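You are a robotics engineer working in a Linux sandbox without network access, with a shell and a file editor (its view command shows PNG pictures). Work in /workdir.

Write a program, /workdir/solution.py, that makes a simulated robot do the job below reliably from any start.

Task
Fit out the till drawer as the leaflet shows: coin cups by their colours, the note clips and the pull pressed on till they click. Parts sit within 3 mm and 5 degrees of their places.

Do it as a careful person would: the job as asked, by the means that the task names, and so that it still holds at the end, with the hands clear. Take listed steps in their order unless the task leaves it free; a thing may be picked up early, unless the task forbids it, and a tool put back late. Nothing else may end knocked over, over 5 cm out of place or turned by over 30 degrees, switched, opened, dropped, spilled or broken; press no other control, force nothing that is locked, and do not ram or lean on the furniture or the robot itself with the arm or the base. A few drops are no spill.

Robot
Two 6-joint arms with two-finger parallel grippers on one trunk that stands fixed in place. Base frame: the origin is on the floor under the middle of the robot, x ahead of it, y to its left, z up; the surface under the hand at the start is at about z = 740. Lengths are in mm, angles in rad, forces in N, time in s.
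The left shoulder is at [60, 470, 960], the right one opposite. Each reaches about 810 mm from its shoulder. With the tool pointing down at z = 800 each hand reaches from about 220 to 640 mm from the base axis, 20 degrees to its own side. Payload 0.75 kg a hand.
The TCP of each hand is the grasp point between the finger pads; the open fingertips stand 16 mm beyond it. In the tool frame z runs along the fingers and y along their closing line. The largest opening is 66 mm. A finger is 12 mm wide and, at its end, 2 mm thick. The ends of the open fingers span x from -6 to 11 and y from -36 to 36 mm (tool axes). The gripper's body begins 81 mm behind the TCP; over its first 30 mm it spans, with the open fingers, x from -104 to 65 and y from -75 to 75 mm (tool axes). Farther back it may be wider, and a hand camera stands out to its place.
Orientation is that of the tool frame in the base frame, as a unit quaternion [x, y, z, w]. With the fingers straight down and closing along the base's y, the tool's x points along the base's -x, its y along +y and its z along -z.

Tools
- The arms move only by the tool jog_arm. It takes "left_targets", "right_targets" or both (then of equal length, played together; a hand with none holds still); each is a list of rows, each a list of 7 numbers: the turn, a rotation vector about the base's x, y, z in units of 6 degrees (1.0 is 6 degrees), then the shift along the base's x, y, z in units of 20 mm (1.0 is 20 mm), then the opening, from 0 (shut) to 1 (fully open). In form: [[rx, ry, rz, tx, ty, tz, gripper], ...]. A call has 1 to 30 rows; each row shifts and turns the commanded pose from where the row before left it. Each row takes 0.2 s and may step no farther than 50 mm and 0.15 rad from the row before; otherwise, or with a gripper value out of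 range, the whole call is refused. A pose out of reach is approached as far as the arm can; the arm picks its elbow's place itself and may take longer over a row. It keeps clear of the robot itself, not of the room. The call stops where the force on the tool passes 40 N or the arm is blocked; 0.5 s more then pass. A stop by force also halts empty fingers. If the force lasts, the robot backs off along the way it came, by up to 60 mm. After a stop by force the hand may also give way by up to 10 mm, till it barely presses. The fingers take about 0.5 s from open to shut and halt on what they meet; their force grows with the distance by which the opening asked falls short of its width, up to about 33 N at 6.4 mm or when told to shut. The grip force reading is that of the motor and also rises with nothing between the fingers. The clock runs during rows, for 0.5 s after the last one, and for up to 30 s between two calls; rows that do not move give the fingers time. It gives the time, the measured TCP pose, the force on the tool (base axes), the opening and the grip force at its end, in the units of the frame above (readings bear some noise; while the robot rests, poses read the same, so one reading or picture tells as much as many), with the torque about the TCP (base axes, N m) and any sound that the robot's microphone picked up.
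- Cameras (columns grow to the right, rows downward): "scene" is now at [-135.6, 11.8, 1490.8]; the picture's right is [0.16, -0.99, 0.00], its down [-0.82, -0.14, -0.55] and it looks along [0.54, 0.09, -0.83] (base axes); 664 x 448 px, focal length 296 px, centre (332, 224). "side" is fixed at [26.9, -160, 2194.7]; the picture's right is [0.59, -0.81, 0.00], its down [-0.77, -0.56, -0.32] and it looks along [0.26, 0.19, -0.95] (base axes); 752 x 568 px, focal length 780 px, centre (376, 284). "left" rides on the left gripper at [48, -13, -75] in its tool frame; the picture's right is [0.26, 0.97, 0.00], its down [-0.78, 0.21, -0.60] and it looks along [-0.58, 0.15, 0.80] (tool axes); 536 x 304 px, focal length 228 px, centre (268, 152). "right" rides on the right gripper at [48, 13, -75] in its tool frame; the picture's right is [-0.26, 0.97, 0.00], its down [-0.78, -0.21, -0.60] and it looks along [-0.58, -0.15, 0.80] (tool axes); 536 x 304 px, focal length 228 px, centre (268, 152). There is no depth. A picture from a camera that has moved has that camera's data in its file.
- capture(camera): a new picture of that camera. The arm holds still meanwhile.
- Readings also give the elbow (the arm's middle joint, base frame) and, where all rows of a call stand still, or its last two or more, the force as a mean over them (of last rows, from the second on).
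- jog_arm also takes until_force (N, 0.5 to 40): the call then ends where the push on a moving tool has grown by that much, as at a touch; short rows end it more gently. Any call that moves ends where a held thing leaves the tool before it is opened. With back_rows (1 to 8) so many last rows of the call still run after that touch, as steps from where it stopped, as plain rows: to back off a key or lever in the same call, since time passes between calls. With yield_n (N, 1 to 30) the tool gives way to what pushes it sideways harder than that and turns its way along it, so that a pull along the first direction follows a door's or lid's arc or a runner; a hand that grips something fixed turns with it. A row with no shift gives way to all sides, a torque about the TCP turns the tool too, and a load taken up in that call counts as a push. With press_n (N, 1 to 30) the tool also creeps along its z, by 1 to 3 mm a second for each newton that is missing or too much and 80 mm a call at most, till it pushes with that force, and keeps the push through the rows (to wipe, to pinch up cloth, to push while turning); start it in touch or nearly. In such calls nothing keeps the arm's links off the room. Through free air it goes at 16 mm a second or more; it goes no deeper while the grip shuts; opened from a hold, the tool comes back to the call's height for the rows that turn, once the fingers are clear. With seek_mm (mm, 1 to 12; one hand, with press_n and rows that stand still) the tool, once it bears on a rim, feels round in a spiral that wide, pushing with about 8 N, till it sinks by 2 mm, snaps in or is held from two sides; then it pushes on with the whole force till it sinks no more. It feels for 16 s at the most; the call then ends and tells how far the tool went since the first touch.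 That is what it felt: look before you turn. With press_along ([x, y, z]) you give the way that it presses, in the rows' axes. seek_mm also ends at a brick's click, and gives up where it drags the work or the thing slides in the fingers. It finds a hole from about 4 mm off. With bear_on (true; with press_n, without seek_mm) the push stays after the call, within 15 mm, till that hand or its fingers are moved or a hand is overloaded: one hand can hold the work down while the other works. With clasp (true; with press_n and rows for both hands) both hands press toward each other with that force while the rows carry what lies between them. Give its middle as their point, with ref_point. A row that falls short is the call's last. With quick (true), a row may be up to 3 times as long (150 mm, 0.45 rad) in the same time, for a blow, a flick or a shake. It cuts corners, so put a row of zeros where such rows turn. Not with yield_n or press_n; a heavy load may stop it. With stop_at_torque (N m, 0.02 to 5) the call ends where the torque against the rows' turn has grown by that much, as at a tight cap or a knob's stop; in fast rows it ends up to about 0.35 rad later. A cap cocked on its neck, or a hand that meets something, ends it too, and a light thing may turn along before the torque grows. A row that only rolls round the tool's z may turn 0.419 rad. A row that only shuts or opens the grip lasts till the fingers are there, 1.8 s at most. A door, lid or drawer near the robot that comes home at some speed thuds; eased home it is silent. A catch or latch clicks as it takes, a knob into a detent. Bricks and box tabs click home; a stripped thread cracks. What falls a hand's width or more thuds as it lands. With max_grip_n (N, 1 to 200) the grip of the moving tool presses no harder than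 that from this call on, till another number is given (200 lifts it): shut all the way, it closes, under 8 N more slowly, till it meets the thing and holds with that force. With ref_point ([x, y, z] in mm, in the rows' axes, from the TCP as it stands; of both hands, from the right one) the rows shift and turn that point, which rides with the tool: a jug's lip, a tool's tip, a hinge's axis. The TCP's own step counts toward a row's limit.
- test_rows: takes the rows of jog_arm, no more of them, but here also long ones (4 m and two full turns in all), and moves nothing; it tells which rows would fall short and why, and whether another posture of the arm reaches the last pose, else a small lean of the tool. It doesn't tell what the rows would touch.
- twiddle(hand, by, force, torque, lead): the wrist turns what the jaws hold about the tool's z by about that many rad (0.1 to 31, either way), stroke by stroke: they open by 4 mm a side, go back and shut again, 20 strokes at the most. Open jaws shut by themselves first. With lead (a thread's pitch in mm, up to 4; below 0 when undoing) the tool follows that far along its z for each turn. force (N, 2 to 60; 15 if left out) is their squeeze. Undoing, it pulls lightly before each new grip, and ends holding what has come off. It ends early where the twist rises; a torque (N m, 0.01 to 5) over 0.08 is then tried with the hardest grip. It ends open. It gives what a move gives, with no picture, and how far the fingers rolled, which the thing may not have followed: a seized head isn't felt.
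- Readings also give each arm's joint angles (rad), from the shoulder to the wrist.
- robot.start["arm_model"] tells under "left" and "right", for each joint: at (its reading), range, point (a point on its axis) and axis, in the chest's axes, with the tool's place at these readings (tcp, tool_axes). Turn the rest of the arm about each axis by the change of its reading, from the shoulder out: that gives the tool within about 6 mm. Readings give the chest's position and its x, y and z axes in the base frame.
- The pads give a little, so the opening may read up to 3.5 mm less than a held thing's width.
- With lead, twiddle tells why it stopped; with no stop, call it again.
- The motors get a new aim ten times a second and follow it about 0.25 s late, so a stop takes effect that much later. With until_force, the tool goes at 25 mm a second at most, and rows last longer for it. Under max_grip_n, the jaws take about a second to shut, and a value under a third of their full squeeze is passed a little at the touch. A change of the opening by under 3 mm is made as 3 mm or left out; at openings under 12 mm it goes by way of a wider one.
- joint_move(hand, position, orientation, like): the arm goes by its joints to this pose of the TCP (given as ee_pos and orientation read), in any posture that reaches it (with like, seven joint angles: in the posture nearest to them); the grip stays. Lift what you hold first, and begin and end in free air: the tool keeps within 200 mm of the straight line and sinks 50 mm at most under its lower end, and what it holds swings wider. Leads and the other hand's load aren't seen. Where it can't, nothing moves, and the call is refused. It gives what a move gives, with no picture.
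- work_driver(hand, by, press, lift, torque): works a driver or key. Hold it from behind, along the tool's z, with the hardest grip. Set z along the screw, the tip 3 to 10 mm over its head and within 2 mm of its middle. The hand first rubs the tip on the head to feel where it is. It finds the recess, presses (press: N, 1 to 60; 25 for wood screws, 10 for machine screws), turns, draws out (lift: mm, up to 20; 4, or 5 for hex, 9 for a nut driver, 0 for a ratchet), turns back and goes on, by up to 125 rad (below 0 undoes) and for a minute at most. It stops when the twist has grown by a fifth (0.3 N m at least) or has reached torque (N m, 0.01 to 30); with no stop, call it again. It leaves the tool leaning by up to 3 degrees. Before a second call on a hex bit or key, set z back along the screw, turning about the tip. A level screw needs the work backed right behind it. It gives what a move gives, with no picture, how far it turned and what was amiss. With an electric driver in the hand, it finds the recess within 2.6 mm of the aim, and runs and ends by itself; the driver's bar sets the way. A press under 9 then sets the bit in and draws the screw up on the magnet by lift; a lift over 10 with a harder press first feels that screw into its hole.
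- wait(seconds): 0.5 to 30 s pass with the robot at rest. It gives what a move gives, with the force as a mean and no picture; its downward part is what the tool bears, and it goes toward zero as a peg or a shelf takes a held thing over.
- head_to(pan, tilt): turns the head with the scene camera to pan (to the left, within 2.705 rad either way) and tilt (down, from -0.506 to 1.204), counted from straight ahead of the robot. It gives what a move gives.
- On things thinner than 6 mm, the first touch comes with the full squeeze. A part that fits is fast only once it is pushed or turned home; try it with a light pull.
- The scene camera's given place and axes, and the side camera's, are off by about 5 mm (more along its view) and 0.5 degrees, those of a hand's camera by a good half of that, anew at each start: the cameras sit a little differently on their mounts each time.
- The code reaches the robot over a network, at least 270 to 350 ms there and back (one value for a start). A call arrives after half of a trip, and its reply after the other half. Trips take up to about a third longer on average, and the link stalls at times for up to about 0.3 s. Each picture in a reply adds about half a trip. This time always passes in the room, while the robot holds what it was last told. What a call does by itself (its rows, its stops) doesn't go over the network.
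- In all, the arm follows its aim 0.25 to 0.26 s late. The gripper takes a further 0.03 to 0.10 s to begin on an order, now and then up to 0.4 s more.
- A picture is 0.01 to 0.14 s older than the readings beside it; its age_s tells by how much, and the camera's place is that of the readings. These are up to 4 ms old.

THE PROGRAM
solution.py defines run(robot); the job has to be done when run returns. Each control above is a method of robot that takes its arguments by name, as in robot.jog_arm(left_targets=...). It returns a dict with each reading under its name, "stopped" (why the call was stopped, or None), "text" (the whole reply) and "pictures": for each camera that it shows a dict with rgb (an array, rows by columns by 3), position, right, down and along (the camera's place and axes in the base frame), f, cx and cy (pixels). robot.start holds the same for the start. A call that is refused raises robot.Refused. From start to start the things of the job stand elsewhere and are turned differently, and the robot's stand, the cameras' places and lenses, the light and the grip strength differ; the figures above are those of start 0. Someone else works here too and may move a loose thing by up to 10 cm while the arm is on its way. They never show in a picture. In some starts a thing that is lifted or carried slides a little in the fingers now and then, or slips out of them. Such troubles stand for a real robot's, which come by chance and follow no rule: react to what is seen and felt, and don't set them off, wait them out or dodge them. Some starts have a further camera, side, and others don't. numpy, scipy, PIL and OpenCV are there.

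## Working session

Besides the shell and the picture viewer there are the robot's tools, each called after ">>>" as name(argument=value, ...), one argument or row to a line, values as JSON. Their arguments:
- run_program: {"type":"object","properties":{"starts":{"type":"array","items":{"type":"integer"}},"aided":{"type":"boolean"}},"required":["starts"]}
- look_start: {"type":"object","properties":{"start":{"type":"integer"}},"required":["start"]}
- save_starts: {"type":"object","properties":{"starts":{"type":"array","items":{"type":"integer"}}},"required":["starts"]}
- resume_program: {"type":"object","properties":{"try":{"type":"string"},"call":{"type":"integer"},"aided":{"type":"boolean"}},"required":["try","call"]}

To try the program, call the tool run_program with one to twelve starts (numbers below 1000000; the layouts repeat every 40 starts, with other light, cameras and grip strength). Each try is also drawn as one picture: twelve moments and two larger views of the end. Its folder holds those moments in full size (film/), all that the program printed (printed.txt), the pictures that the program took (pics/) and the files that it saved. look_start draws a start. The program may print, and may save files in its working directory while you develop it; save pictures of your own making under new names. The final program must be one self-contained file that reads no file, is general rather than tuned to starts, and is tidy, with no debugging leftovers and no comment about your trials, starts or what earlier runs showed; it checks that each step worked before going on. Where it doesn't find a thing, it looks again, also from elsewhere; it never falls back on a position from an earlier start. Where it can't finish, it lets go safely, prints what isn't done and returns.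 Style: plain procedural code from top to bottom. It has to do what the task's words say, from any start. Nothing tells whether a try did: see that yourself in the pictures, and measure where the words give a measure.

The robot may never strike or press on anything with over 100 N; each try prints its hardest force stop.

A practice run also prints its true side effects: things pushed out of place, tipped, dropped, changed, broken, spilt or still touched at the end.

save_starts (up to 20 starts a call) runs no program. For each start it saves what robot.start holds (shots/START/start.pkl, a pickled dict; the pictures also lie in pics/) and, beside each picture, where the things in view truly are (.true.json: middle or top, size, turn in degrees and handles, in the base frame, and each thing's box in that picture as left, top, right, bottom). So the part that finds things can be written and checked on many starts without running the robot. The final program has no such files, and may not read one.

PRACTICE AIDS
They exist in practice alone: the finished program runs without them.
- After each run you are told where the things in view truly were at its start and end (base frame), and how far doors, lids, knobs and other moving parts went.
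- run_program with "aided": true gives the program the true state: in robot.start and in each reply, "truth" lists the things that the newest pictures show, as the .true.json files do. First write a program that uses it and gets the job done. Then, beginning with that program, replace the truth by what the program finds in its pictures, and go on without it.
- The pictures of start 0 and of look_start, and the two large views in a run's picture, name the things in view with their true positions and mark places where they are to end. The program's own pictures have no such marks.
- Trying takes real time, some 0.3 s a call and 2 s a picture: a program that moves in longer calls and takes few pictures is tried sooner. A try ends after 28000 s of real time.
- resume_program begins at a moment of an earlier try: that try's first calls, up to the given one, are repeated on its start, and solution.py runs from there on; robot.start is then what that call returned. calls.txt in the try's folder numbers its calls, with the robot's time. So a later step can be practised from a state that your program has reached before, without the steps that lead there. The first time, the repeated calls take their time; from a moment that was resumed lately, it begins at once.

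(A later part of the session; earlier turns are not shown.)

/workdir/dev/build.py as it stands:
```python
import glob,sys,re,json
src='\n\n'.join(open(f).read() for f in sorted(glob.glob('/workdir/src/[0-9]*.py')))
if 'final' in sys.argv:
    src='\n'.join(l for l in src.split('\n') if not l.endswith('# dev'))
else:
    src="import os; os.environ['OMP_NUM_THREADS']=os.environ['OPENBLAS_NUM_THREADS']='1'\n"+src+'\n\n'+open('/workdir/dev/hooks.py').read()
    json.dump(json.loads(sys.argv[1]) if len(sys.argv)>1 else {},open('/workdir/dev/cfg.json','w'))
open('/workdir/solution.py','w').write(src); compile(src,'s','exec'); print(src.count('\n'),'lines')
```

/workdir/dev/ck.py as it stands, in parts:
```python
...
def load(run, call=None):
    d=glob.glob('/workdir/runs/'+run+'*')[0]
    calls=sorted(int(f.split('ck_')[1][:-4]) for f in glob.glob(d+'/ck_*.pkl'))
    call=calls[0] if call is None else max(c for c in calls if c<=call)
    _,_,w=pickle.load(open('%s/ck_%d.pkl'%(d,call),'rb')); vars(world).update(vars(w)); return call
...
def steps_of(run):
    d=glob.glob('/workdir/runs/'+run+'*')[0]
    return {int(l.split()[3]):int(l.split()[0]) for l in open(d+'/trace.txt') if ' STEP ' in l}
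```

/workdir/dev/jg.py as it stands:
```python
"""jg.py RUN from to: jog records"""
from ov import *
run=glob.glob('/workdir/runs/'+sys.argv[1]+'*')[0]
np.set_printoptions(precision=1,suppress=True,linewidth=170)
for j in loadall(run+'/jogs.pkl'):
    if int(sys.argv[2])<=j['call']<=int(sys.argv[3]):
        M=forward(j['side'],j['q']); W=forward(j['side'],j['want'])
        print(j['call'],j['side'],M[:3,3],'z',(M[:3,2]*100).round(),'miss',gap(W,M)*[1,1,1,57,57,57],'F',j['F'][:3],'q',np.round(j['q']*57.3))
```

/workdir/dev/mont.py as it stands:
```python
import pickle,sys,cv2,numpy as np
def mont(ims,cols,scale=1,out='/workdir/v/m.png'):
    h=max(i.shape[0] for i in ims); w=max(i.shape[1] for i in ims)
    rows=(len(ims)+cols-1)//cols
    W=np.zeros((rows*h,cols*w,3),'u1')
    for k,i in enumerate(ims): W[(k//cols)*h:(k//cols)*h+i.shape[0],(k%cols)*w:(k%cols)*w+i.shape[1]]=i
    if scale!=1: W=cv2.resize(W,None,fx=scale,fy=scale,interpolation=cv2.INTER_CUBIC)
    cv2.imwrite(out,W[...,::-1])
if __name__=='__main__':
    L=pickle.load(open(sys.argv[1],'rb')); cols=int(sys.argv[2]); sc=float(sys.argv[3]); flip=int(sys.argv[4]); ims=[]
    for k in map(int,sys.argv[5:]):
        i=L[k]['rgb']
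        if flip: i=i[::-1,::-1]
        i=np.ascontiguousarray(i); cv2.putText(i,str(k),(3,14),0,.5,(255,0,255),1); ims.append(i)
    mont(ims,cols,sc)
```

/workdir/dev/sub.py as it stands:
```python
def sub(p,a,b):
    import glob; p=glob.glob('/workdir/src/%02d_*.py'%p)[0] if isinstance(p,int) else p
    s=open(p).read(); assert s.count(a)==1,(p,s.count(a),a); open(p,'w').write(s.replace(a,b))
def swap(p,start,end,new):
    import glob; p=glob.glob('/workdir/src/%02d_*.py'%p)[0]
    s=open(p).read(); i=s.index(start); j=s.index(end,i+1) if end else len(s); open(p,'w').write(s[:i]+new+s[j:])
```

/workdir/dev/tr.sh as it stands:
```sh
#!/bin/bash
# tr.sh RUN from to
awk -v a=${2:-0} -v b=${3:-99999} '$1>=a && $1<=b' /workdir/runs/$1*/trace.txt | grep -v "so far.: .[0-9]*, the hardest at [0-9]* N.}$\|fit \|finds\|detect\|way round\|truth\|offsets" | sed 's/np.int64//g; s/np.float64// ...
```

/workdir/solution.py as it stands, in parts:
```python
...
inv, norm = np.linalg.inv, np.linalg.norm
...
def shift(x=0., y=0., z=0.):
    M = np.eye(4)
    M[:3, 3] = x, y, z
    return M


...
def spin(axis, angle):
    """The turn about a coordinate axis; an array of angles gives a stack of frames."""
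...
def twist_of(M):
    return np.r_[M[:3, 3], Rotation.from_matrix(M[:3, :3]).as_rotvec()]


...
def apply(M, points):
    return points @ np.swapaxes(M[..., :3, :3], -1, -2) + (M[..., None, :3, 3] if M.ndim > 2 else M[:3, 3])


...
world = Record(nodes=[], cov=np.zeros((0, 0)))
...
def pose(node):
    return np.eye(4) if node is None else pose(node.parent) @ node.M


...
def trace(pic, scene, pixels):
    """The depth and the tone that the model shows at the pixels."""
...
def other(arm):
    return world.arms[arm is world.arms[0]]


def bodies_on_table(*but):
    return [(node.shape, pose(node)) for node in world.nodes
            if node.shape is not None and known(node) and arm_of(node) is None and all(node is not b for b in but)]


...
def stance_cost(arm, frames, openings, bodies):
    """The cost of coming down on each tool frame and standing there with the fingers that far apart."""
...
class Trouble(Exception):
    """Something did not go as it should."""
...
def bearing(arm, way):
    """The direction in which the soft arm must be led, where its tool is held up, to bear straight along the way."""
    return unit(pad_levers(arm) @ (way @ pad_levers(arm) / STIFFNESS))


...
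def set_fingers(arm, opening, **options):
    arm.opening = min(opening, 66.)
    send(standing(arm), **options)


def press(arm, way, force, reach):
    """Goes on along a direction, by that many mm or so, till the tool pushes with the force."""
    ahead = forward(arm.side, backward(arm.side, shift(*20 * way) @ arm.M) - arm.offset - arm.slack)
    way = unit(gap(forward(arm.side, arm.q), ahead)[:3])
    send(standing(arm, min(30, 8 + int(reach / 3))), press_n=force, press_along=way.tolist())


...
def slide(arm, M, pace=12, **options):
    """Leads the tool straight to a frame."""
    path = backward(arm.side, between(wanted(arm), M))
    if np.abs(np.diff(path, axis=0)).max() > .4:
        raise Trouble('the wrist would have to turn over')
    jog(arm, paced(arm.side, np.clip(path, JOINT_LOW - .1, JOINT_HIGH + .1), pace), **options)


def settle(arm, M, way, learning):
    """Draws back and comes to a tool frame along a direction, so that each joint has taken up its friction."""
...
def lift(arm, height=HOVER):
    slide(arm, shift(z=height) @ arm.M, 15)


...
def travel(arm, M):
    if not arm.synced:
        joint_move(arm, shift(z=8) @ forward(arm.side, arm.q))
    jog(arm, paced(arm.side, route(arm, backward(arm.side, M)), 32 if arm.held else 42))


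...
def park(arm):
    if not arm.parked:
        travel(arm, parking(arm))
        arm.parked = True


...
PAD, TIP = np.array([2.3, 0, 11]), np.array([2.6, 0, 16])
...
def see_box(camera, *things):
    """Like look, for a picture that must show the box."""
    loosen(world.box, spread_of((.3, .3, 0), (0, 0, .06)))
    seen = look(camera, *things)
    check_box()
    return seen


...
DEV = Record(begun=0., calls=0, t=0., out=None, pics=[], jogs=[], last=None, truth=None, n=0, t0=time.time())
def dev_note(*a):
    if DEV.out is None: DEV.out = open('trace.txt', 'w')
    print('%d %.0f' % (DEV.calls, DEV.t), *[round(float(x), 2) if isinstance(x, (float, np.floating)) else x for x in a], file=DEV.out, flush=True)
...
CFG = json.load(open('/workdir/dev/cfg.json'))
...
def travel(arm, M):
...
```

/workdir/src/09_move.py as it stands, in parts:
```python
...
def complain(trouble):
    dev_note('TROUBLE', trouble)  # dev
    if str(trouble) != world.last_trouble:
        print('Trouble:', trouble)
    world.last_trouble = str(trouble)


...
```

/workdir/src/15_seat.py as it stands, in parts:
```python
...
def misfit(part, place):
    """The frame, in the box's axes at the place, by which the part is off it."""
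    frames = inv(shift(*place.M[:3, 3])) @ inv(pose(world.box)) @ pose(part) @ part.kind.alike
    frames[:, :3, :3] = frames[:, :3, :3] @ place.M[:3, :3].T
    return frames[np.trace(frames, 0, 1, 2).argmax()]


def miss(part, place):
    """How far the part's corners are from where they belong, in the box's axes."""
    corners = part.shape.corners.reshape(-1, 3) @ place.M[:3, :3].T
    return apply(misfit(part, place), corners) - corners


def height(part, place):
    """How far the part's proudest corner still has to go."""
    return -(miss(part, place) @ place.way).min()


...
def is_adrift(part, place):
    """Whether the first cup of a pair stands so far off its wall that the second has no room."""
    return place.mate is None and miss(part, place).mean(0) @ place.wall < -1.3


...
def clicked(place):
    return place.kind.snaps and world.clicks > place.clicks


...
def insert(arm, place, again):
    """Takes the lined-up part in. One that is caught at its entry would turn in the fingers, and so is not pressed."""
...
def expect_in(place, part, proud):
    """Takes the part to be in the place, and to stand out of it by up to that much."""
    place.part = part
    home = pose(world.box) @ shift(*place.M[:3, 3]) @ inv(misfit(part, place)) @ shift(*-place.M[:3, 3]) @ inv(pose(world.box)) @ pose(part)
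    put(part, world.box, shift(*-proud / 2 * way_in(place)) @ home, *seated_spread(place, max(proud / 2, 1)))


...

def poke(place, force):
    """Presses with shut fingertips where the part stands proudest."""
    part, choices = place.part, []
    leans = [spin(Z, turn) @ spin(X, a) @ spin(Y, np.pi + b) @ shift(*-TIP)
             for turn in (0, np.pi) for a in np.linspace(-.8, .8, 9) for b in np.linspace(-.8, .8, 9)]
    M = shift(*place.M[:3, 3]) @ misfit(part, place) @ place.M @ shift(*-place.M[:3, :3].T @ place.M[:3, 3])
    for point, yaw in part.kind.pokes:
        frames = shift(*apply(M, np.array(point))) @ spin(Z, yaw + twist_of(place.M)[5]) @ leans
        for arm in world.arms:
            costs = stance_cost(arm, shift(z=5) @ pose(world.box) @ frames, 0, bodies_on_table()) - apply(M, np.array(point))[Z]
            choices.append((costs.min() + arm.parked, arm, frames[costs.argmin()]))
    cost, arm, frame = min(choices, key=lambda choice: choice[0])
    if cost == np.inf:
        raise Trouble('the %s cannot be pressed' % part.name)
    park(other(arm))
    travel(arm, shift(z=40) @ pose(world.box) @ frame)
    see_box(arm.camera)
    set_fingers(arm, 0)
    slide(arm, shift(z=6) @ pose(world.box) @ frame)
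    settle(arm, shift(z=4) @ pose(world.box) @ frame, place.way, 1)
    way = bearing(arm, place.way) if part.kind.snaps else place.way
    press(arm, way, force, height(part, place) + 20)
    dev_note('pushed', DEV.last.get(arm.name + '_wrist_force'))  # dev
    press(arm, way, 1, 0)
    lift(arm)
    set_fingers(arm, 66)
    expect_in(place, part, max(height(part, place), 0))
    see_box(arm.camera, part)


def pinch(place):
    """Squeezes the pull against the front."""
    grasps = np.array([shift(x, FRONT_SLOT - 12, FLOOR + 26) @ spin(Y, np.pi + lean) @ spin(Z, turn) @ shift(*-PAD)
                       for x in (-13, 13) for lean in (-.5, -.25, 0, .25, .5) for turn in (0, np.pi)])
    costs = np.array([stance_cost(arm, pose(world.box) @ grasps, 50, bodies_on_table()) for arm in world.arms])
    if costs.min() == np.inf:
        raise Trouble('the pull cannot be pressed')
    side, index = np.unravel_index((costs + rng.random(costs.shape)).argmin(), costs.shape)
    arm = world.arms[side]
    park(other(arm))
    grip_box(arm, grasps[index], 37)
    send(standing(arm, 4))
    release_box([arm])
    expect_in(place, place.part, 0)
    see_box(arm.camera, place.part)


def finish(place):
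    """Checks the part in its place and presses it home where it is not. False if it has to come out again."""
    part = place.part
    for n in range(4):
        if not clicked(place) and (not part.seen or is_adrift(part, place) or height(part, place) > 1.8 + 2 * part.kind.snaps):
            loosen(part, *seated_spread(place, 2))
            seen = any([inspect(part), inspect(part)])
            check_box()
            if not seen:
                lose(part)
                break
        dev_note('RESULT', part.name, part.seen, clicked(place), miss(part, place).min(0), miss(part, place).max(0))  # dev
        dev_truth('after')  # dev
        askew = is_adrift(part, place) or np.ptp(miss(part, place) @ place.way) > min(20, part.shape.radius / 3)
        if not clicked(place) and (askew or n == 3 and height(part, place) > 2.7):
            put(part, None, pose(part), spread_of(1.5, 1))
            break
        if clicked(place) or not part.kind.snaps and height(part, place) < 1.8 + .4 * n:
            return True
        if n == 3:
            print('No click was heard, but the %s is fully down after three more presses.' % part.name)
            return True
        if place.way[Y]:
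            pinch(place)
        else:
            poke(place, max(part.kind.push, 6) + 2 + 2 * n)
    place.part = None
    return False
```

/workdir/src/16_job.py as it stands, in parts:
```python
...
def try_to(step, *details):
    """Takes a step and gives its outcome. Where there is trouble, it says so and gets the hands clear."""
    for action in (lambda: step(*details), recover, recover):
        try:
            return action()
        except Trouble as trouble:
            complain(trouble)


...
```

```bash
cd /workdir; cp -r src /tmp/src_053; cat dev/sub.py; cat > /tmp/e.py <<'EOF'
import sys; sys.path.insert(0,'/workdir/dev')
from sub import *
swap(15, 'def poke(place, force):', 'def pinch(place):', '''def point_at(spots):
    """Brings shut fingertips over the highest spot in the box that they can get at; a spot is a point and a turn.
    Gives the arm and its tool frame at that spot, in the box's axes."""
    leans = [spin(Z, turn) @ spin(X, a) @ spin(Y, np.pi + b) @ shift(*-TIP)
             for turn in (0, np.pi) for a in np.linspace(-.8, .8, 9) for b in np.linspace(-.8, .8, 9)]
    choices = []
    for point, yaw in spots:
        frames = shift(*point) @ spin(Z, yaw) @ leans
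        for arm in world.arms:
            costs = stance_cost(arm, shift(z=5) @ pose(world.box) @ frames, 0, bodies_on_table()) - point[Z]
            choices.append((costs.min() + arm.parked, arm, frames[costs.argmin()]))
    cost, arm, frame = min(choices, key=lambda choice: choice[0])
    if cost == np.inf:
        return None, None
    park(other(arm))
    travel(arm, shift(z=max(40, 70 - apply(frame, TIP)[Z])) @ pose(world.box) @ frame)
    see_box(arm.camera)
    set_fingers(arm, 0)
    return arm, frame


def look_back(arm, place):
    """Lifts the fingertips off the part in its place, and looks at it."""
    lift(arm)
    set_fingers(arm, 66)
    expect_in(place, place.part, max(height(place.part, place), 0))
    see_box(arm.camera, place.part)


def poke(place, force):
    """Presses with shut fingertips where the part stands proudest."""
    part = place.part
    M = shift(*place.M[:3, 3]) @ misfit(part, place) @ place.M @ shift(*-place.M[:3, :3].T @ place.M[:3, 3])
    arm, frame = point_at([(apply(M, np.array(point)), yaw + twist_of(place.M)[5]) for point, yaw in part.kind.pokes])
    if arm is None:
        raise Trouble('the %s cannot be pressed' % part.name)
    slide(arm, shift(z=6) @ pose(world.box) @ frame)
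    settle(arm, shift(z=4) @ pose(world.box) @ frame, place.way, 1)
    way = bearing(arm, place.way) if part.kind.snaps else place.way
    press(arm, way, force, height(part, place) + 20)
    dev_note('pushed', DEV.last.get(arm.name + '_wrist_force'))  # dev
    press(arm, way, 1, 0)
    look_back(arm, place)


def close_up(place):
    """Pushes a cup against its wall with shut fingertips; low down, so that it does not tip. False where they have no room."""
    drift = -miss(place.part, place).mean(0) @ place.wall
    face = place.M[:3, 3] - (16 + drift) * place.wall - [0, 0, 11]
    arm, frame = point_at([(face - 9.5 * place.wall, 0), (face - 5.5 * place.wall, np.pi / 2)])
    if arm is None:
        return False
    dev_note('MARK', 'CLOSE%.1f' % drift)  # dev
    slide(arm, shift(z=36) @ pose(world.box) @ frame)
    settle(arm, shift(z=34) @ pose(world.box) @ frame, place.way, 1)
    for ahead in (0, drift + 8, 0):
        slide(arm, shift(z=5) @ pose(world.box) @ shift(*ahead * place.wall) @ frame, 3, learning=0)
    look_back(arm, place)
    return True


''')
sub(15, '''        askew = is_adrift(part, place) or np.ptp(miss(part, place) @ place.way) > min(20, part.shape.radius / 3)
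        if not clicked(place) and (askew or n == 3 and height(part, place) > 2.7):
''', '''        askew = np.ptp(miss(part, place) @ place.way) > min(20, part.shape.radius / 3)
        if CFG.get('close') and n == 0 and place.wall.any() and not place.mate and close_up(place): continue  # dev
        if is_adrift(part, place) and not askew and n < 3 and close_up(place):
            continue
        if not clicked(place) and (askew or is_adrift(part, place) or n == 3 and height(part, place) > 2.7):
''')
EOF
python3 /tmp/e.py; grep -n "def pinch" src/15_seat.py; python3 dev/build.py '{"limit":800,"fails":1,"close":1}'; python3 -c "
import ast;ast.parse(open('/workdir/solution.py').read())"; cat dev/st.py
```

```text
def sub(p,a,b):
    import glob; p=glob.glob('/workdir/src/%02d_*.py'%p)[0] if isinstance(p,int) else p
    s=open(p).read(); assert s.count(a)==1,(p,s.count(a),a); open(p,'w').write(s.replace(a,b))
def swap(p,start,end,new):
    import glob; p=glob.glob('/workdir/src/%02d_*.py'%p)[0]
    s=open(p).read(); i=s.index(start); j=s.index(end,i+1) if end else len(s); open(p,'w').write(s[:i]+new+s[j:])
328:def pinch(place):
2826 lines
"""st.py RUNPREFIX steps... : one compact line per step"""
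import sys,glob,re
want=[int(a) for a in sys.argv[2:]]
for d in sorted(glob.glob('/workdir/runs/'+sys.argv[1]+'*')):
    k=-3; out={}
    for l in open(d+'/trace.txt'):
        w=l.split()
        if len(w)<3 or not w[0].isdigit(): continue
        nums=[float(x) for x in re.findall(r'-?\d+\.?\d*',' '.join(w[3:]).replace('np.int64','').replace('np.float64',''))]
        o=out.setdefault(k,[]); t=w[2]; ax=1 if k==18 else 2
        if t=='STEP': k=int(w[3]); out.setdefault(k,[]).append('@'+w[0])
        elif t=='aim':
            if o and o[-1].startswith('a') and o[-1][1:].isdigit(): o[-1]='a%d'%(int(o[-1][1:])+1)
            else: o.append('a1')
        elif t=='height': o.append('%.0f/%.0f'%(nums[ax],nums[3+ax]))
        elif t=='RESULT': o.append('R%s(%.0f/%.0f)'%('' if w[-7:].count('None')==0 else '?',nums[ax],nums[3+ax]))
        elif t=='closed': o.append('%s%s'%(w[3][0].upper(),w[-2].replace('.0','')) + ('' if abs(float(w[-2])-float(w[-1])-.9)<.8 else '=%s'%w[-1]))
        elif t=='TROUBLE':
            s='!'+' '.join(w[3:9])
            if not any(x.endswith(s+'!') for x in o[-2:]): o.append('[%s]%s!'%(w[0],s))
        elif t=='unconfirmed': o.append('u')
        elif t=='confirmed': o.append('c')
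        elif t=='CRASH': o.append('CRASH')
        elif t=='slid': o.append('SLID%.0f'%max(abs(nums[0]),abs(nums[1])))
        elif t=='MARK': o.append(' '.join(w[3:]))
        elif t=='reply' and 'heard' in l: o.append('*'+re.search(r"'heard': '([^']*)",l).group(1))
    for k,o in out.items():
        if (not want or k in want) and o: print(d.split('start')[1],k,' '.join(o))
```

```bash
cd /workdir/dev; python3 st.py 053_start174 | cut -c1-500 | head -6; python3 st.py 053_start169 18 | cut -c1-900; grep -n "reply" ../runs/053_start178*/trace.txt | cut -c1-200
```

```text
174 -3 c c c c c c
174 -2 @229 u c SLID2
174 0 @281 R6 a1 34/40 25/43 54/72 a4 33/43 53/63 a3 26/44 55/71 a1 [367]!the long divider does not go! R6 a2 36/38 R(0/1)
174 1 @406 R6 a3 36/40 R(1/1)
174 2 @439 R6 L6 a5 25/26 4/5 -1/-0 R(0/0)
174 3 @501 R6 a3 21/22 1/2 -1/1 R(0/0)
169 18 @1038 L10 a2 -8/-8 -20/-20 a3 -6/-6 -20/-20 a3 -5/-5 -21/-20 a3 [1119]!the pull does not go in! L10 R10 a2 -1/-0 P12 *snap 1/1 R(-0/0)
1740:775 1651   reply jog_arm None {'heard': 'snap'}
1826:814 1733   reply jog_arm None {'heard': 'snap'}
1994:893 1885   reply jog_arm stopped in row 13 (right hand): the force on the tool passed its limit at 43 N (the readings are from after the stop); the commanded pose is now the measured one {'stoppe
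2136:959 2019   reply jog_arm None {'heard': 'snap'}
2265:1012 2124   reply jog_arm None {'heard': 'snap'}
```

```bash
cd /workdir/dev; cat ck.py; cat > /tmp/t_close.py <<'EOF'
import sys,glob,re; sys.path.insert(0,'/workdir/dev')
from ck import *
import numpy as np
import solution as S
class Stop(Exception): pass
def trav(arm,M):
    raise Stop(arm.name, (S.inv(S.pose(S.world.box))@M)[:3,2].round(2), (S.inv(S.pose(S.world.box))@M)[:3,0].round(1))
S.travel=trav; S.park=lambda a:None
for d in sorted(glob.glob('/workdir/runs/053_*')):
    steps={int(l.split()[3]):int(l.split()[0]) for l in open(d+'/trace.txt') if ' STEP ' in l}
    for k in (6,8,10,12):
        if k+1 in steps or k==6:
            load(d.split('/')[-1], steps.get(k+1, steps[-1]))
            p=S.world.places[k]
            if p.part is None: continue
            try: r=S.close_up(p)
            except Stop as s: r=s
            print(d[-3:],k,r)
EOF
python3 /tmp/t_close.py 2>&1 | cut -c1-150
```

```text
from lib import *
def load(run, call=None):
    d=glob.glob('/workdir/runs/'+run+'*')[0]
    calls=sorted(int(f.split('ck_')[1][:-4]) for f in glob.glob(d+'/ck_*.pkl'))
    call=calls[0] if call is None else max(c for c in calls if c<=call)
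    _,_,w=pickle.load(open('%s/ck_%d.pkl'%(d,call),'rb')); vars(world).update(vars(w)); return call
KINDS={}
def renew():
    """new kinds and places on a loaded checkpoint"""
    if not KINDS:
        KINDS.update(make_kinds())
        for name in {part.name for part in world.parts}: study(KINDS[name])
    for name,kind in KINDS.items(): vars(world.kinds[name]).update(vars(kind))
    for n in [world.box]+world.parts: n.shape=n.kind.shape
    for old,new in zip(world.places,list_places()):
        part,done=old.part,getattr(old,'done',False); vars(old).update(vars(new)); old.part,old.done=part,done
def steps_of(run):
    d=glob.glob('/workdir/runs/'+run+'*')[0]
    return {int(l.split()[3]):int(l.split()[0]) for l in open(d+'/trace.txt') if ' STEP ' in l}
Traceback (most recent call last):
  File "/tmp/t_close.py", line 14, in <module>
    p=S.world.places[k]
      ^^^^^^^^^^^^^^
AttributeError: 'types.SimpleNamespace' object has no attribute 'places'
```

```bash
cd /workdir/dev; cat lib.py | head -20; cat > /tmp/t_close.py <<'EOF'
import sys,glob,re; sys.path.insert(0,'/workdir/dev')
from ck import *
G=close_up.__globals__
class Stop(Exception): pass
def trav(arm,M):
    raise Stop(arm.name, (inv(pose(world.box))@M)[:3,2].round(2), (inv(pose(world.box))@M)[:3,0].round(1))
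G['travel']=trav; G['park']=lambda a:None
for d in sorted(glob.glob('/workdir/runs/053_*')):
    run=d.split('/')[-1]; steps=steps_of(run)
    for k in (6,8,10,12):
        if k+1 in steps or k==6:
            load(run, steps.get(k+1, steps[-1]))
            p=world.places[k]
            if p.part is None: continue
            try: r=close_up(p)
            except Stop as s: r=s
            print(d[-3:],k,r)
EOF
python3 /tmp/t_close.py 2>&1 | cut -c1-150
```

```text
"""loads src/*.py into this namespace, plus drawing helpers"""
import os; os.environ['OMP_NUM_THREADS']=os.environ['OPENBLAS_NUM_THREADS']='1'
import glob,pickle,time,sys
for _f in sorted(glob.glob('/workdir/src/[0-9]*.py')): exec(compile(open(_f).read(),_f,'exec'))
np.set_printoptions(precision=2,suppress=True,linewidth=170)
from mont import mont
def overlay(pic,bodies,show=None,scale=2,gamma=.7,up=np.array([0,0,-1.])):
    im=cv2.resize((np.clip(pic.rgb/np.percentile(pic.rgb,98),0,1)**gamma*255).astype('u1'),None,fx=scale,fy=scale,interpolation=cv2.INTER_CUBIC)
    sc=stage(pic,bodies,up)
    for k,(s,M) in enumerate(bodies):
        if show is not None and k not in show: continue
        P=apply(M,s.points); ok=P[:,2]>15; uv=project(pic,P); ok&=(uv>0).all(1)&(uv<pic.size).all(1)
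        if not ok.any(): continue
        P=P[ok]; tn=s.tangents[ok]@M[:3,:3].T; v=trace(pic,sc,uv[ok])[0]>P[:,2]-.3
        for a,b in zip(project(pic,(P-.45*tn)[v]),project(pic,(P+.45*tn)[v])):
            cv2.line(im,tuple((((a+.5)*scale-.5)*16).astype(int).tolist()),tuple((((b+.5)*scale-.5)*16).astype(int).tolist()),(255,0,255),1,cv2.LINE_AA,4)
    return im
def campose(p):
    M=shift(*p['position']); M[:3,:3]=Rotation.from_matrix(np.array([p['right'],p['down'],p['along']]).T).as_matrix(); return M
def mount0(s):
162 6 ('right', array([-0.39, -0.18, -0.9 ]), array([ 0.9, -0.1, -0.4]))
162 8 ('left', array([-0.39,  0.18, -0.9 ]), array([ 0.9,  0.1, -0.4]))
162 10 ('left', array([-0.39,  0.  , -0.92]), array([-0., -1., -0.]))
162 12 ('left', array([ 0.2 ,  0.19, -0.96]), array([ 1. , -0. ,  0.2]))
169 6 ('left', array([-0.2 ,  0.  , -0.98]), array([-1. ,  0. ,  0.2]))
169 8 ('right', array([-0.2 , -0.  , -0.98]), array([-1. , -0. ,  0.2]))
169 10 ('right', array([-0.2 , -0.  , -0.98]), array([-1. ,  0. ,  0.2]))
169 12 ('right', array([ 0.2 , -0.  , -0.98]), array([ 1. , -0. ,  0.2]))
170 6 ('right', array([-0.2 , -0.  , -0.98]), array([-1. , -0. ,  0.2]))
170 8 ('right', array([-0.2 ,  0.  , -0.98]), array([-1. ,  0. ,  0.2]))
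170 10 ('right', array([-0.2 ,  0.19, -0.96]), array([-1. , -0. ,  0.2]))
170 12 ('right', array([ 0.2 , -0.  , -0.98]), array([ 1. , -0. ,  0.2]))
171 6 ('left', array([-0.2 , -0.  , -0.98]), array([-1. , -0. ,  0.2]))
171 8 ('left', array([-0.2 ,  0.  , -0.98]), array([-1. , -0. ,  0.2]))
171 10 ('right', array([-0.2 ,  0.  , -0.98]), array([-1. ,  0. ,  0.2]))
171 12 ('left', array([ 0.39,  0.  , -0.92]), array([-0.9,  0. , -0.4]))
172 6 ('left', array([-0.2 ,  0.  , -0.98]), array([-1. ,  0. ,  0.2]))
172 8 ('left', array([-0.2 ,  0.19, -0.96]), array([-1. , -0. ,  0.2]))
172 10 ('right', array([-0.2 , -0.  , -0.98]), array([-1. , -0. ,  0.2]))
172 12 ('left', array([ 0.39, -0.  , -0.92]), array([-0.9, -0. , -0.4]))
173 6 ('left', array([-0.2 , -0.19, -0.96]), array([-1. ,  0. ,  0.2]))
173 8 ('left', array([-0.2 , -0.38, -0.9 ]), array([-1. ,  0.1,  0.2]))
173 10 ('right', array([-0.2 ,  0.38, -0.9 ]), array([-1. , -0.1,  0.2]))
173 12 ('right', array([ 0.39,  0.36, -0.85]), array([-0.9,  0.2, -0.4]))
174 6 ('left', array([-0.2 , -0.  , -0.98]), array([-1. , -0. ,  0.2]))
174 8 ('left', array([-0.2 , -0.  , -0.98]), array([-1. , -0. ,  0.2]))
174 10 ('right', array([-0.2 , -0.  , -0.98]), array([-1. , -0. ,  0.2]))
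174 12 ('left', array([ 0.39, -0.  , -0.92]), array([-0.9,  0. , -0.4]))
176 6 ('left', array([-0.2 , -0.38, -0.9 ]), array([-1. ,  0.1,  0.2]))
176 8 ('right', array([-0.2 ,  0.  , -0.98]), array([-1. ,  0. ,  0.2]))
176 10 ('right', array([-0.2 , -0.  , -0.98]), array([-1. ,  0. ,  0.2]))
176 12 ('right', array([ 0.2 , -0.  , -0.98]), array([ 1. , -0. ,  0.2]))
177 6 ('left', array([-0.2 , -0.  , -0.98]), array([-1. , -0. ,  0.2]))
177 8 ('right', array([-0.2 ,  0.19, -0.96]), array([-1. , -0. ,  0.2]))
177 10 ('right', array([-0.2 , -0.  , -0.98]), array([-1. ,  0. ,  0.2]))
177 12 ('right', array([ 0.2 ,  0.19, -0.96]), array([ 1. , -0. ,  0.2]))
178 6 ('right', array([-0.39, -0.18, -0.9 ]), array([ 0.9, -0.1, -0.4]))
178 8 ('right', array([-0.2 , -0.  , -0.98]), array([-1. , -0. ,  0.2]))
178 10 ('right', array([-0.2 ,  0.  , -0.98]), array([-1. ,  0. ,  0.2]))
178 12 ('right', array([ 0.2 , -0.  , -0.98]), array([ 1. , -0. ,  0.2]))
179 6 ('left', array([-0.2 ,  0.  , -0.98]), array([-1. ,  0. ,  0.2]))
179 8 ('left', array([-0.2 , -0.  , -0.98]), array([-1. , -0. ,  0.2]))
179 10 ('right', array([-0.39,  0.  , -0.92]), array([ 0.9, -0. , -0.4]))
179 12 ('left', array([ 0.39,  0.  , -0.92]), array([-0.9,  0. , -0.4]))
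```

```bash
cd /workdir/dev; python3 st.py 053_start178 15 16 17| cut -c1-600; ./tr.sh 053_start178 884 897 200; python3 jg.py 053_start178 886 896
```

```text
178 15 @781 L16.2 R16.4 a1 2/3 *snap -1/-0 R(-1/-0)
178 16 @821 L16.2 R16.4 R16.4 a3 3/4 3/4 R(-2/5) R(-3/1) R(-2/0) R(-2/-0)
178 17 @921 L27 R20 a1 2/2 *snap 0/2 R(1/1)
887 1872 RESULT note clip True False [-3.07 -1.14 -2.31] [13.47  1.46  5.29]
893 1885   reply jog_arm stopped in row 13 (right hand): the force on the tool passed its limit at 43 N (the readings are from after the stop); the commanded pose is now the measured one {'stopped in 
893 1885 pushed [0.1, 0.2, 0.2]
886 -1 [ 392.5 -243.   858.1] z [-36.  25. -90.] miss [ 1.2 -0.4  0.6 -0.3 -0.2  0.1] F [1.  0.3 0.7] q [24. 27. 96. 23. 72. 15.]
888 -1 [ 390.5 -222.1  848. ] z [  -2.    1. -100.] miss [ 0.3 -0.5 -1.6 -0.1  0.4  0.3] F [ 4.7  3.4 -2.3] q [ 36.  22. 102.   1.  57. -47.]
891 -1 [ 391.6 -221.1  816.9] z [  -1.    1. -100.] miss [ 0.9  0.5  1.1  0.1 -0.1  0.4] F [0.1 0.1 1.5] q [ 36.  25. 104.   1.  51. -47.]
892 -1 [ 390.  -222.2  814.2] z [  -1.    1. -100.] miss [-0.7 -0.6  0.4  0.1 -0.2 -0.3] F [ 0.7 -0.2  2.2] q [ 36.  25. 104.   1.  50. -46.]
895 -1 [ 388.3 -225.3  879.4] z [   5.    5. -100.] miss [-2.1 -0.3 -2.2  0.1  0.4 -0.2] F [-1.  -0.5 -2.4] q [ 36.  16. 105.   1.  55. -46.]
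```

```bash
cd /workdir; sed -n 140,320p src/10_look.py
```

```text
    dev_done(camera)  # dev
    return list(filter(known, missing))


def corner_doubt(thing, spread, weights=np.eye(3)):
    """How unsure the thing's worst corner is in its worst direction."""
    slopes = [weights @ adjoint(shift(*-corner))[:3] for corner in (thing.shape.low, thing.shape.high)]
    return max(np.linalg.eigvalsh(J @ spread @ J.T)[-1] for J in slopes) ** .5


def view_gain(camera, things):
    """How much a picture would tell about the things."""
    view, gain = inv(pose(camera)), 0
    for thing in things:
        M = view @ pose(thing)
        others = neighbours(camera, thing, M)
        edges = visible_edges(camera.pic, thing.shape, M, others, view[:3, Z])
        info = edges.slope.T @ edges.slope / (4 + len(edges.index) / 30) * (len(edges.index) > 1.5 * thing.kind.least)
        before = relation(thing, camera)[1] + spread_of(.3, .2)
        after = inv(inv(before) + info)
        gain += np.linalg.slogdet(before @ inv(after))[1] / 2 + 6 * np.log(corner_doubt(thing, before) / corner_doubt(thing, after))
        if certainty(thing) < 4:
            rival = visible_edges(camera.pic, thing.shape, M @ thing.kind.unlike[thing.leads.argmin()], others, view[:3, Z])
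            gain += min(own_edges(edges, rival).sum() + own_edges(rival, edges).sum(), 40) / 4
    return gain


def views_of(arm, target, distance, field):
    """Tool frames from which the hand's camera sees a point within a field between the fingers, and their costs."""
    count = 2500
    turns, aims = rng.uniform(-np.pi, np.pi, (2, count)), rng.uniform([-field, -.3, 1], [field, field - .25, 1], (count, 3))
    frames = spin(Z, turns[0]) @ spin(Y, np.pi - rng.uniform(0, 1.1, count)) @ spin(Z, turns[1])
    spots = apply(arm.camera.M, aims * rng.uniform(.8, 1.3, (count, 1)) * distance)
    rays = unit(apply(frames, (spots - arm.camera.M[:3, 3])[:, None])[:, 0])
    frames[:, :3, 3] = target - apply(frames, spots[:, None])[:, 0]
    away = np.abs(backward(arm.side, frames) - arm.q).max(1)
    costs = np.where(rays[:, Z] < -.45, .4 * strain(arm, frames) + .7 * away + rays[:, Z], np.inf)
    best = cheapest(costs + rng.uniform(0, 8, count), 80)
    return frames[best], costs[best]


def go_and_see(target, things=(), arms=None, distance=170, margin=22):
    """Brings the camera of a free hand to where it sees the most of the things. Gives that camera."""
    choices = []
    for arm in arms or [arm for arm in world.arms if not arm.held]:
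        frames, costs = views_of(arm, target, distance, .4 if things else .1)
        if len(frames) == 0:
            continue
        arm.opening, was = 66., arm.opening
        clear = arm_room(arm, backward(arm.side, frames), margin + 1) > margin
        arm.opening = was
        for M, cost in list(zip(frames[clear], costs[clear]))[:20]:
            imagine(arm, M)
            choices.append((cost + arm.parked - view_gain(arm.camera, things), arm, M))
        imagine(arm)
    if not choices:
        if distance > 330:
            raise Trouble('no place to look from')
        return go_and_see(target, things, arms, 1.3 * distance, margin)
    _, arm, M = min(choices, key=lambda choice: choice[0])
    if not other(arm).held:
        park(other(arm))
    arm.opening = 66.
    travel(arm, M)
    return arm.camera


def inspect(thing, *also):
    """Looks at a thing from a good place."""
    camera = go_and_see(apply(pose(thing), thing.shape.middle), [thing, *also], distance=130 + .4 * thing.shape.radius)
    return look(camera, *also, thing)


def confirm(part):
    """Looks from close by at a part that seems to be found. If it is not surely there, that picture is searched for it."""
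    for tries_left in (2, 1, 0):
        try:
            camera = go_and_see(apply(pose(part), part.shape.middle), [part], distance=150 + .5 * part.shape.radius, margin=45)
        except Trouble:
            break
        seen = look(camera, part)
        if seen and judge(camera, part, pose(part))[0] > part.kind.sure - .05:
            dev_note('  confirmed', part.name, judge(camera, part, pose(part))[0])  # dev
            part.doubts = -1
            return
        dev_note('  unconfirmed', part.name, part.seen, judge(camera, part, pose(part))[0])  # dev
        M, part.M = part.M, None
        if not tries_left or not detect(camera, [part]) and not seen:
            break
        if part.M is None:
            put(part, None, M, free_play(part.kind, M))
    part.M = None


def in_sight(camera, points):
    """Which of the points the last picture shows from near enough, and clear of its rim and the fingers."""
    local = apply(inv(pose(camera)), points)
    clear = cv2.erode(colour_map(camera, 'open'), np.ones((51, 51)), borderValue=0)
    return (local[:, Z] > 0) & (norm(local, axis=1) < 370) & (sample(clear, project(camera.pic, local)) > .5)


def explore(*spots):
    """Looks at the first of the spots for all that is missing. Gives the spots that are still to be seen."""
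    spots = np.array(spots)
    unseen = norm(spots - spots[0], axis=1) > 60
    try:
        camera = go_and_see(spots[0], distance=235, margin=55)
    except Trouble:
        return spots[unseen]
    review(camera)
    unseen &= ~in_sight(camera, spots)
    detect(camera, [world.box, *world.fixtures])
    for part in detect(camera, world.parts):
        if world.begun or not part.kind.plain or part.quality < .55:
            confirm(part)
    return spots[unseen]


def loose_parts():
    return [part for part in world.parts if part.M is not None and part.parent is None]


def strays():
    return [part for part in loose_parts() if in_box(apply(pose(part), part.shape.skin)).any()]


def review(camera):
    """Takes a picture and checks all the loose parts that it shows. What is missed more often than seen is gone."""
    things = loose_parts()
    look(camera, *filter(known, world.fixtures[1:]), *things)
    for thing in things:
        thing.doubts = max(thing.doubts + {True: -1, False: 1, None: 0}[thing.seen], -1)
        if thing.doubts > 0:
            dev_note('  gone', thing.name)  # dev
            lose(thing)


def find_lost():
    """Looks for what has gone missing since the last search."""
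    unsought = world.unsought
    if not known(world.box):
        search([world.box])
    if not known(world.box):
        raise Trouble('the box was not found')
    if unsought:
        search(world.parts)


def search(things):
    """Finds the things whose place isn't known: with the head's camera, then with the hands' all over the table."""
    for arm in world.arms:
        park(arm)
    look(world.scene)
    check_box()
    detect(world.scene, [thing for thing in things if thing.kind.plain and not may_be_perched(thing.kind)])
    missing = {thing.name: thing.kind for thing in things if thing.M is None}
    hints = [suggest(world.scene, kind) for kind in missing.values()]
    spots = [thing.last[:3, 3] * [1, 1, 0] + [0, 0, TABLE] for thing in things if thing.M is None and thing.last is not None]
    spots += [frames[k][:3, 3] for k in range(6) for frames in hints if k < len(frames)]
    spots += [(x, y, TABLE) for y in range(540, -541, -180) for x in (280, 460, 640)]
    spots = np.vstack([spots, rng.uniform([200, -650, TABLE], [750, 650, TABLE], (400, 3))])
    spots = spots[over_table(spots) > -world.overhang / 2]
    while len(spots) and not all(map(known, things)):
        spots = explore(*spots)
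    world.unsought = False


def take_stock():
    """Makes sure of all the loose parts. What no hand's camera has seen, or the head's camera misses now, is looked at."""
    for arm in world.arms:
        park(arm)
    look(world.scene, *loose_parts())
    for part in loose_parts():
        part.doubts = max(part.doubts, 0 if part.seen is False else -1)
    for searches_left in (2, 1, 0):
        for part in loose_parts():
            if known(part) and part.doubts >= 0:
                explore(pose(part)[:3, 3])
        if all(map(known, world.fixtures + world.parts)) or not searches_left:
            break
        search(world.fixtures + world.parts)
```

```bash
cd /workdir/dev; grep -n "^893 " ../runs/053_start178*/trace.txt | cut -c1-900; ./tr.sh 053_start178 872 921 160 | grep -v "fit" | tail -32; grep -n "clicks" ../src/05_state.py; ls ../runs/053_start178*/ | head -50 | tr '\n' ' '; ls ../runs/053_start178*/v | sort -n | awk -F. '$1>865 && $1<925' | tr '\n' ' '
```

```text
1994:893 1885   reply jog_arm stopped in row 13 (right hand): the force on the tool passed its limit at 43 N (the readings are from after the stop); the commanded pose is now the measured one {'stopped in row 13 (right hand)': 'the force on the tool passed its limit at 43 N (the readings are from after the stop); the commanded pose is now the measured one'}
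1995:893 1885 pushed [0.1, 0.2, 0.2]
872 1849 pressed 3.2 [-1.5, -1.0, 6.5]
873 1849 height [ 2.24 -0.27  3.46] [ 2.88 -0.02  4.07]
874 1852 pressed 4.1 [-2.1, -2.3, 12.8]
875 1852 height [ 2.06 -0.37  3.38] [3.09 0.01 4.26]
876 1856 pushed [-6.4, -4.3, 28.7]
887 1872 RESULT note clip True False [-3.07 -1.14 -2.31] [13.47  1.46  5.29]
893 1885   reply jog_arm stopped in row 13 (right hand): the force on the tool passed its limit at 43 N (the readings are from after the stop); the commanded po
893 1885 pushed [0.1, 0.2, 0.2]
902 1898 RESULT note clip True False [-0.58 -1.01 -3.07] [0.32 0.7  0.92]
907 1908 pushed [-0.1, 1.0, 1.6]
911 1915 RESULT note clip True False [-0.66 -0.53 -2.06] [0.28 0.44 0.12]
917 1924 pushed [0.7, 0.0, 1.9]
921 1930 RESULT note clip True False [-0.74 -0.46 -2.29] [ 0.46  0.48 -0.22]
921 1930 STEP 17 note clip cpu 78 real 2952
921 1930 pick cost 18.26 ['note clip', 'left'] [(193), 13]
113:    """Counts clicks and brings the arms' frames up to date. A joint that has moved has a new share of its play."""
114:    world.clicks += any(sound in str(reply.get('heard')) for sound in ('click', 'snap'))
calls.txt ck_1021.pkl ck_1021_2135.0.t ck_127.pkl ck_127_272.9.t ck_162.pkl ck_162_342.9.t ck_213.pkl ck_213_445.5.t ck_257.pkl ck_257_534.5.t ck_305.pkl ck_305_631.4.t ck_351.pkl ck_351_719.2.t ck_405.pkl ck_405_833.0.t ck_453.pkl ck_453_938.3.t ck_511.pkl ck_511_1067.9.t ck_564.pkl ck_564_1180.5.t ck_606.pkl ck_606_1274.2.t ck_667.pkl ck_667_1411.3.t ck_67.pkl ck_67_147.4.t ck_699.pkl ck_699_1481.8.t ck_738.pkl ck_738_1566.8.t ck_781.pkl ck_781_1659.2.t ck_821.pkl ck_821_1742.3.t ck_87.pkl ck_87_186.2.t ck_921.pkl ck_921_1930.2.t ck_967.pkl ck_967_2028.1.t film film.png jogs.pkl pics printed.txt solution.py trace.txt 867.png 869.png 873.png 875.png 882.png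 885.png 887.png 889.png 897.png 900.png 902.png 904.png 911.png 914.png 921.png 
```

```bash
cd /workdir/dev; python3 ov.py 053_start178 3 0.9 873 882 887 897 902 921; sed -n '890,925p' ../runs/053_start178*/calls.txt | cut -c1-200
```

```text
890 1877.8 s jog_arm
891 1879.4 s jog_arm
892 1882.1 s jog_arm
893 1885.4 s jog_arm
894 1887.9 s jog_arm
895 1890.0 s jog_arm
896 1891.4 s jog_arm
897 1891.8 s capture
898 1893.3 s joint_move
899 1894.8 s jog_arm
900 1895.2 s capture
901 1898.4 s jog_arm
902 1898.8 s capture
903 1901.9 s jog_arm
904 1902.2 s capture
905 1903.8 s jog_arm
906 1905.5 s jog_arm
907 1908.3 s jog_arm
908 1911.0 s jog_arm
909 1913.1 s jog_arm
910 1914.6 s jog_arm
911 1914.9 s capture
912 1916.2 s joint_move
913 1917.5 s jog_arm
914 1917.8 s capture
915 1919.5 s jog_arm
916 1921.2 s jog_arm
917 1923.8 s jog_arm
918 1926.6 s jog_arm
919 1928.7 s jog_arm
920 1930.2 s jog_arm
921 1930.5 s capture
922 1931.8 s joint_move
923 1934.7 s jog_arm
924 1938.9 s jog_arm
925 1939.2 s capture
```

View /workdir/v/m.png

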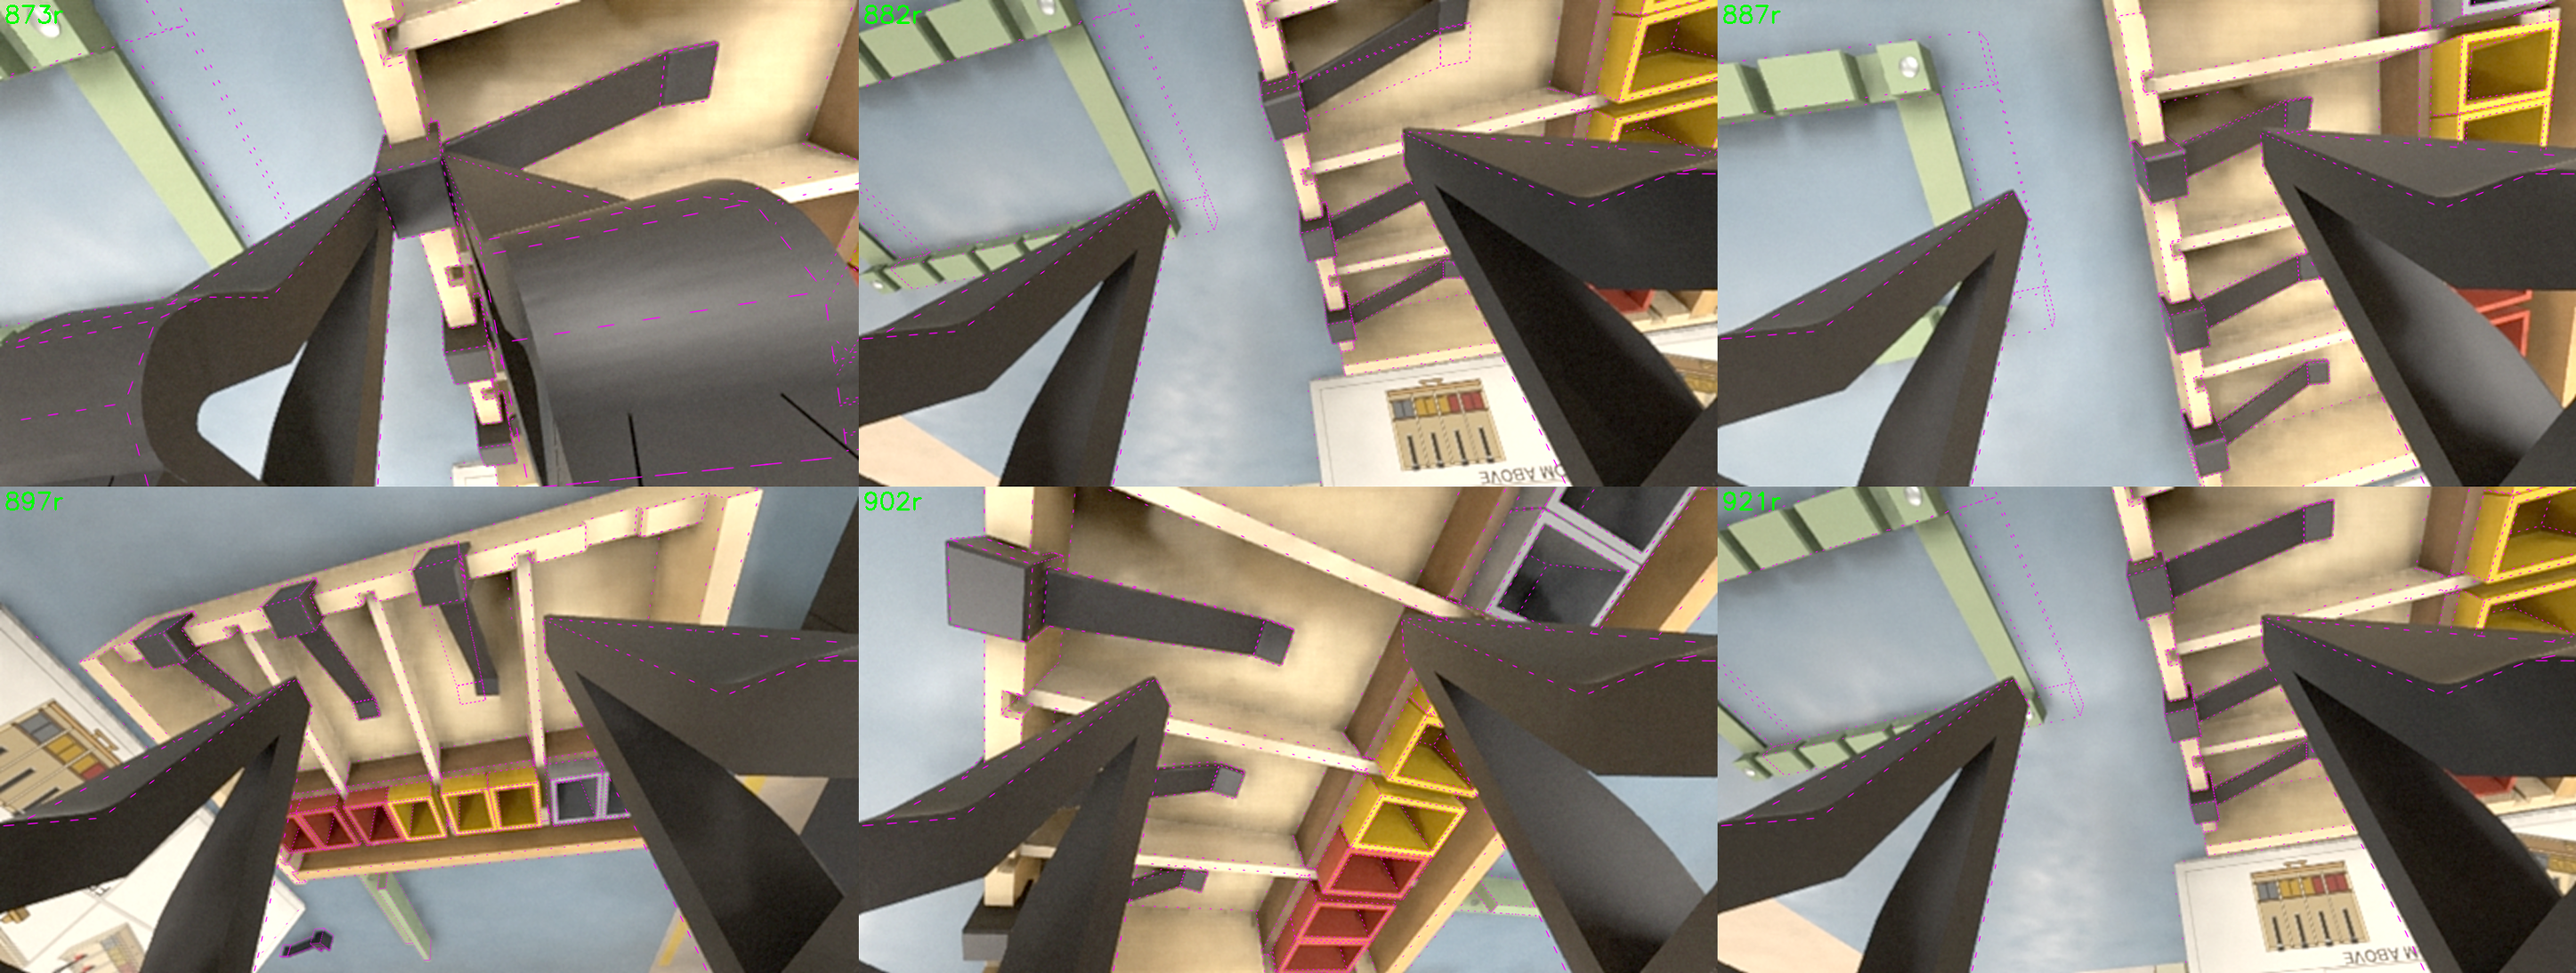

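```bash
cd /workdir/dev; for r in 04 05; do for d in $(ls -d ../runs/${r}* ); do [ -f $d/trace.txt ] && python3 st.py $(basename $d) 14 15 16 17 18 | grep -v "snap\|click" | grep "R(" | sed "s/^/$(basename $d) /"; done; done | cut -c1-250; echo; grep -h -B3 -A1 "pushed" ../runs/05[13]*/trace.txt | grep -A3 "RESULT note" | grep "RESULT\|pushed\|heard" | cut -c1-120 | head -50
```

```text
043_start114 114 17 @795 L16.4 R16.4 a3 3/3 -2/-2 R(-0/0) R(0/1) R(1/1) R(1/1) R16.4 a3 -0/1 -1/1 R(-0/0) R(-0/1) R(0/1) R(0/2) R16.4=16.6 [976]!the box is not where it! *thud [979]!a part slipped out of the! [982]!no note clip is to be! c [987]!no w
047_start124 124 15 @878 L20 a5 5/6 18/18 a2 [929]!the note clip does not go! L20 a5 8/10 20/24 a2 [983]!the note clip does not go! L20 a5 4/8 18/23 a3 [1043]!the note clip does not go! L20 a3 4/5 3/4 R(-4/3) [1090]!the note clip cannot be pressed! R
047_start126 126 16 @836 L2.7 R20 a3 3/3 1/2 R(-2/1) [887]!the note clip cannot be pressed! R(-2/1) R(-2/1) [887]!the note clip cannot be pressed! R(-2/1) R(-2/1) [887]!the note clip cannot be pressed! R(-2/1) R(-2/1) [887]!the note clip cannot be pr
047_start130 130 17 @819 SLID0 [845]!the fingers met something on the! NUDGE c [880]!no way to take a note! NUDGE c [893]!no way to take a note! NUDGE c [910]!no way to take a note! c u u u u c L2.7 R20 a6 1/2 -1/2 R(-1/2) [1003]!the note clip cannot
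053_start178 178 16 @821 L16.2 R16.4 R16.4 a3 3/4 3/4 R(-2/5) R(-3/1) R(-2/0) R(-2/-0)
```

```bash
cd /workdir; cat > /tmp/e.py <<'EOF'
import sys; sys.path.insert(0,'/workdir/dev')
from sub import *
sub(16, '''    """Takes a step and gives its outcome. Where there is trouble, it says so and gets the hands clear."""
    for action in (lambda: step(*details), recover, recover):
        try:
            return action()
        except Trouble as trouble:
            complain(trouble)
''', '''    """Takes a step and gives its outcome. Whatever goes wrong in it, it says so and gets the hands clear."""
    for action in (lambda: step(*details), recover, recover):
        try:
            return action()
        except Exception as trouble:
            if not isinstance(trouble, Trouble): dev_note('CRASH', traceback.format_exc())  # dev
            complain(trouble)
''')
EOF
python3 /tmp/e.py; python3 dev/build.py '{"limit":800,"fails":1,"close":1}'
```

```text
2827 lines
```

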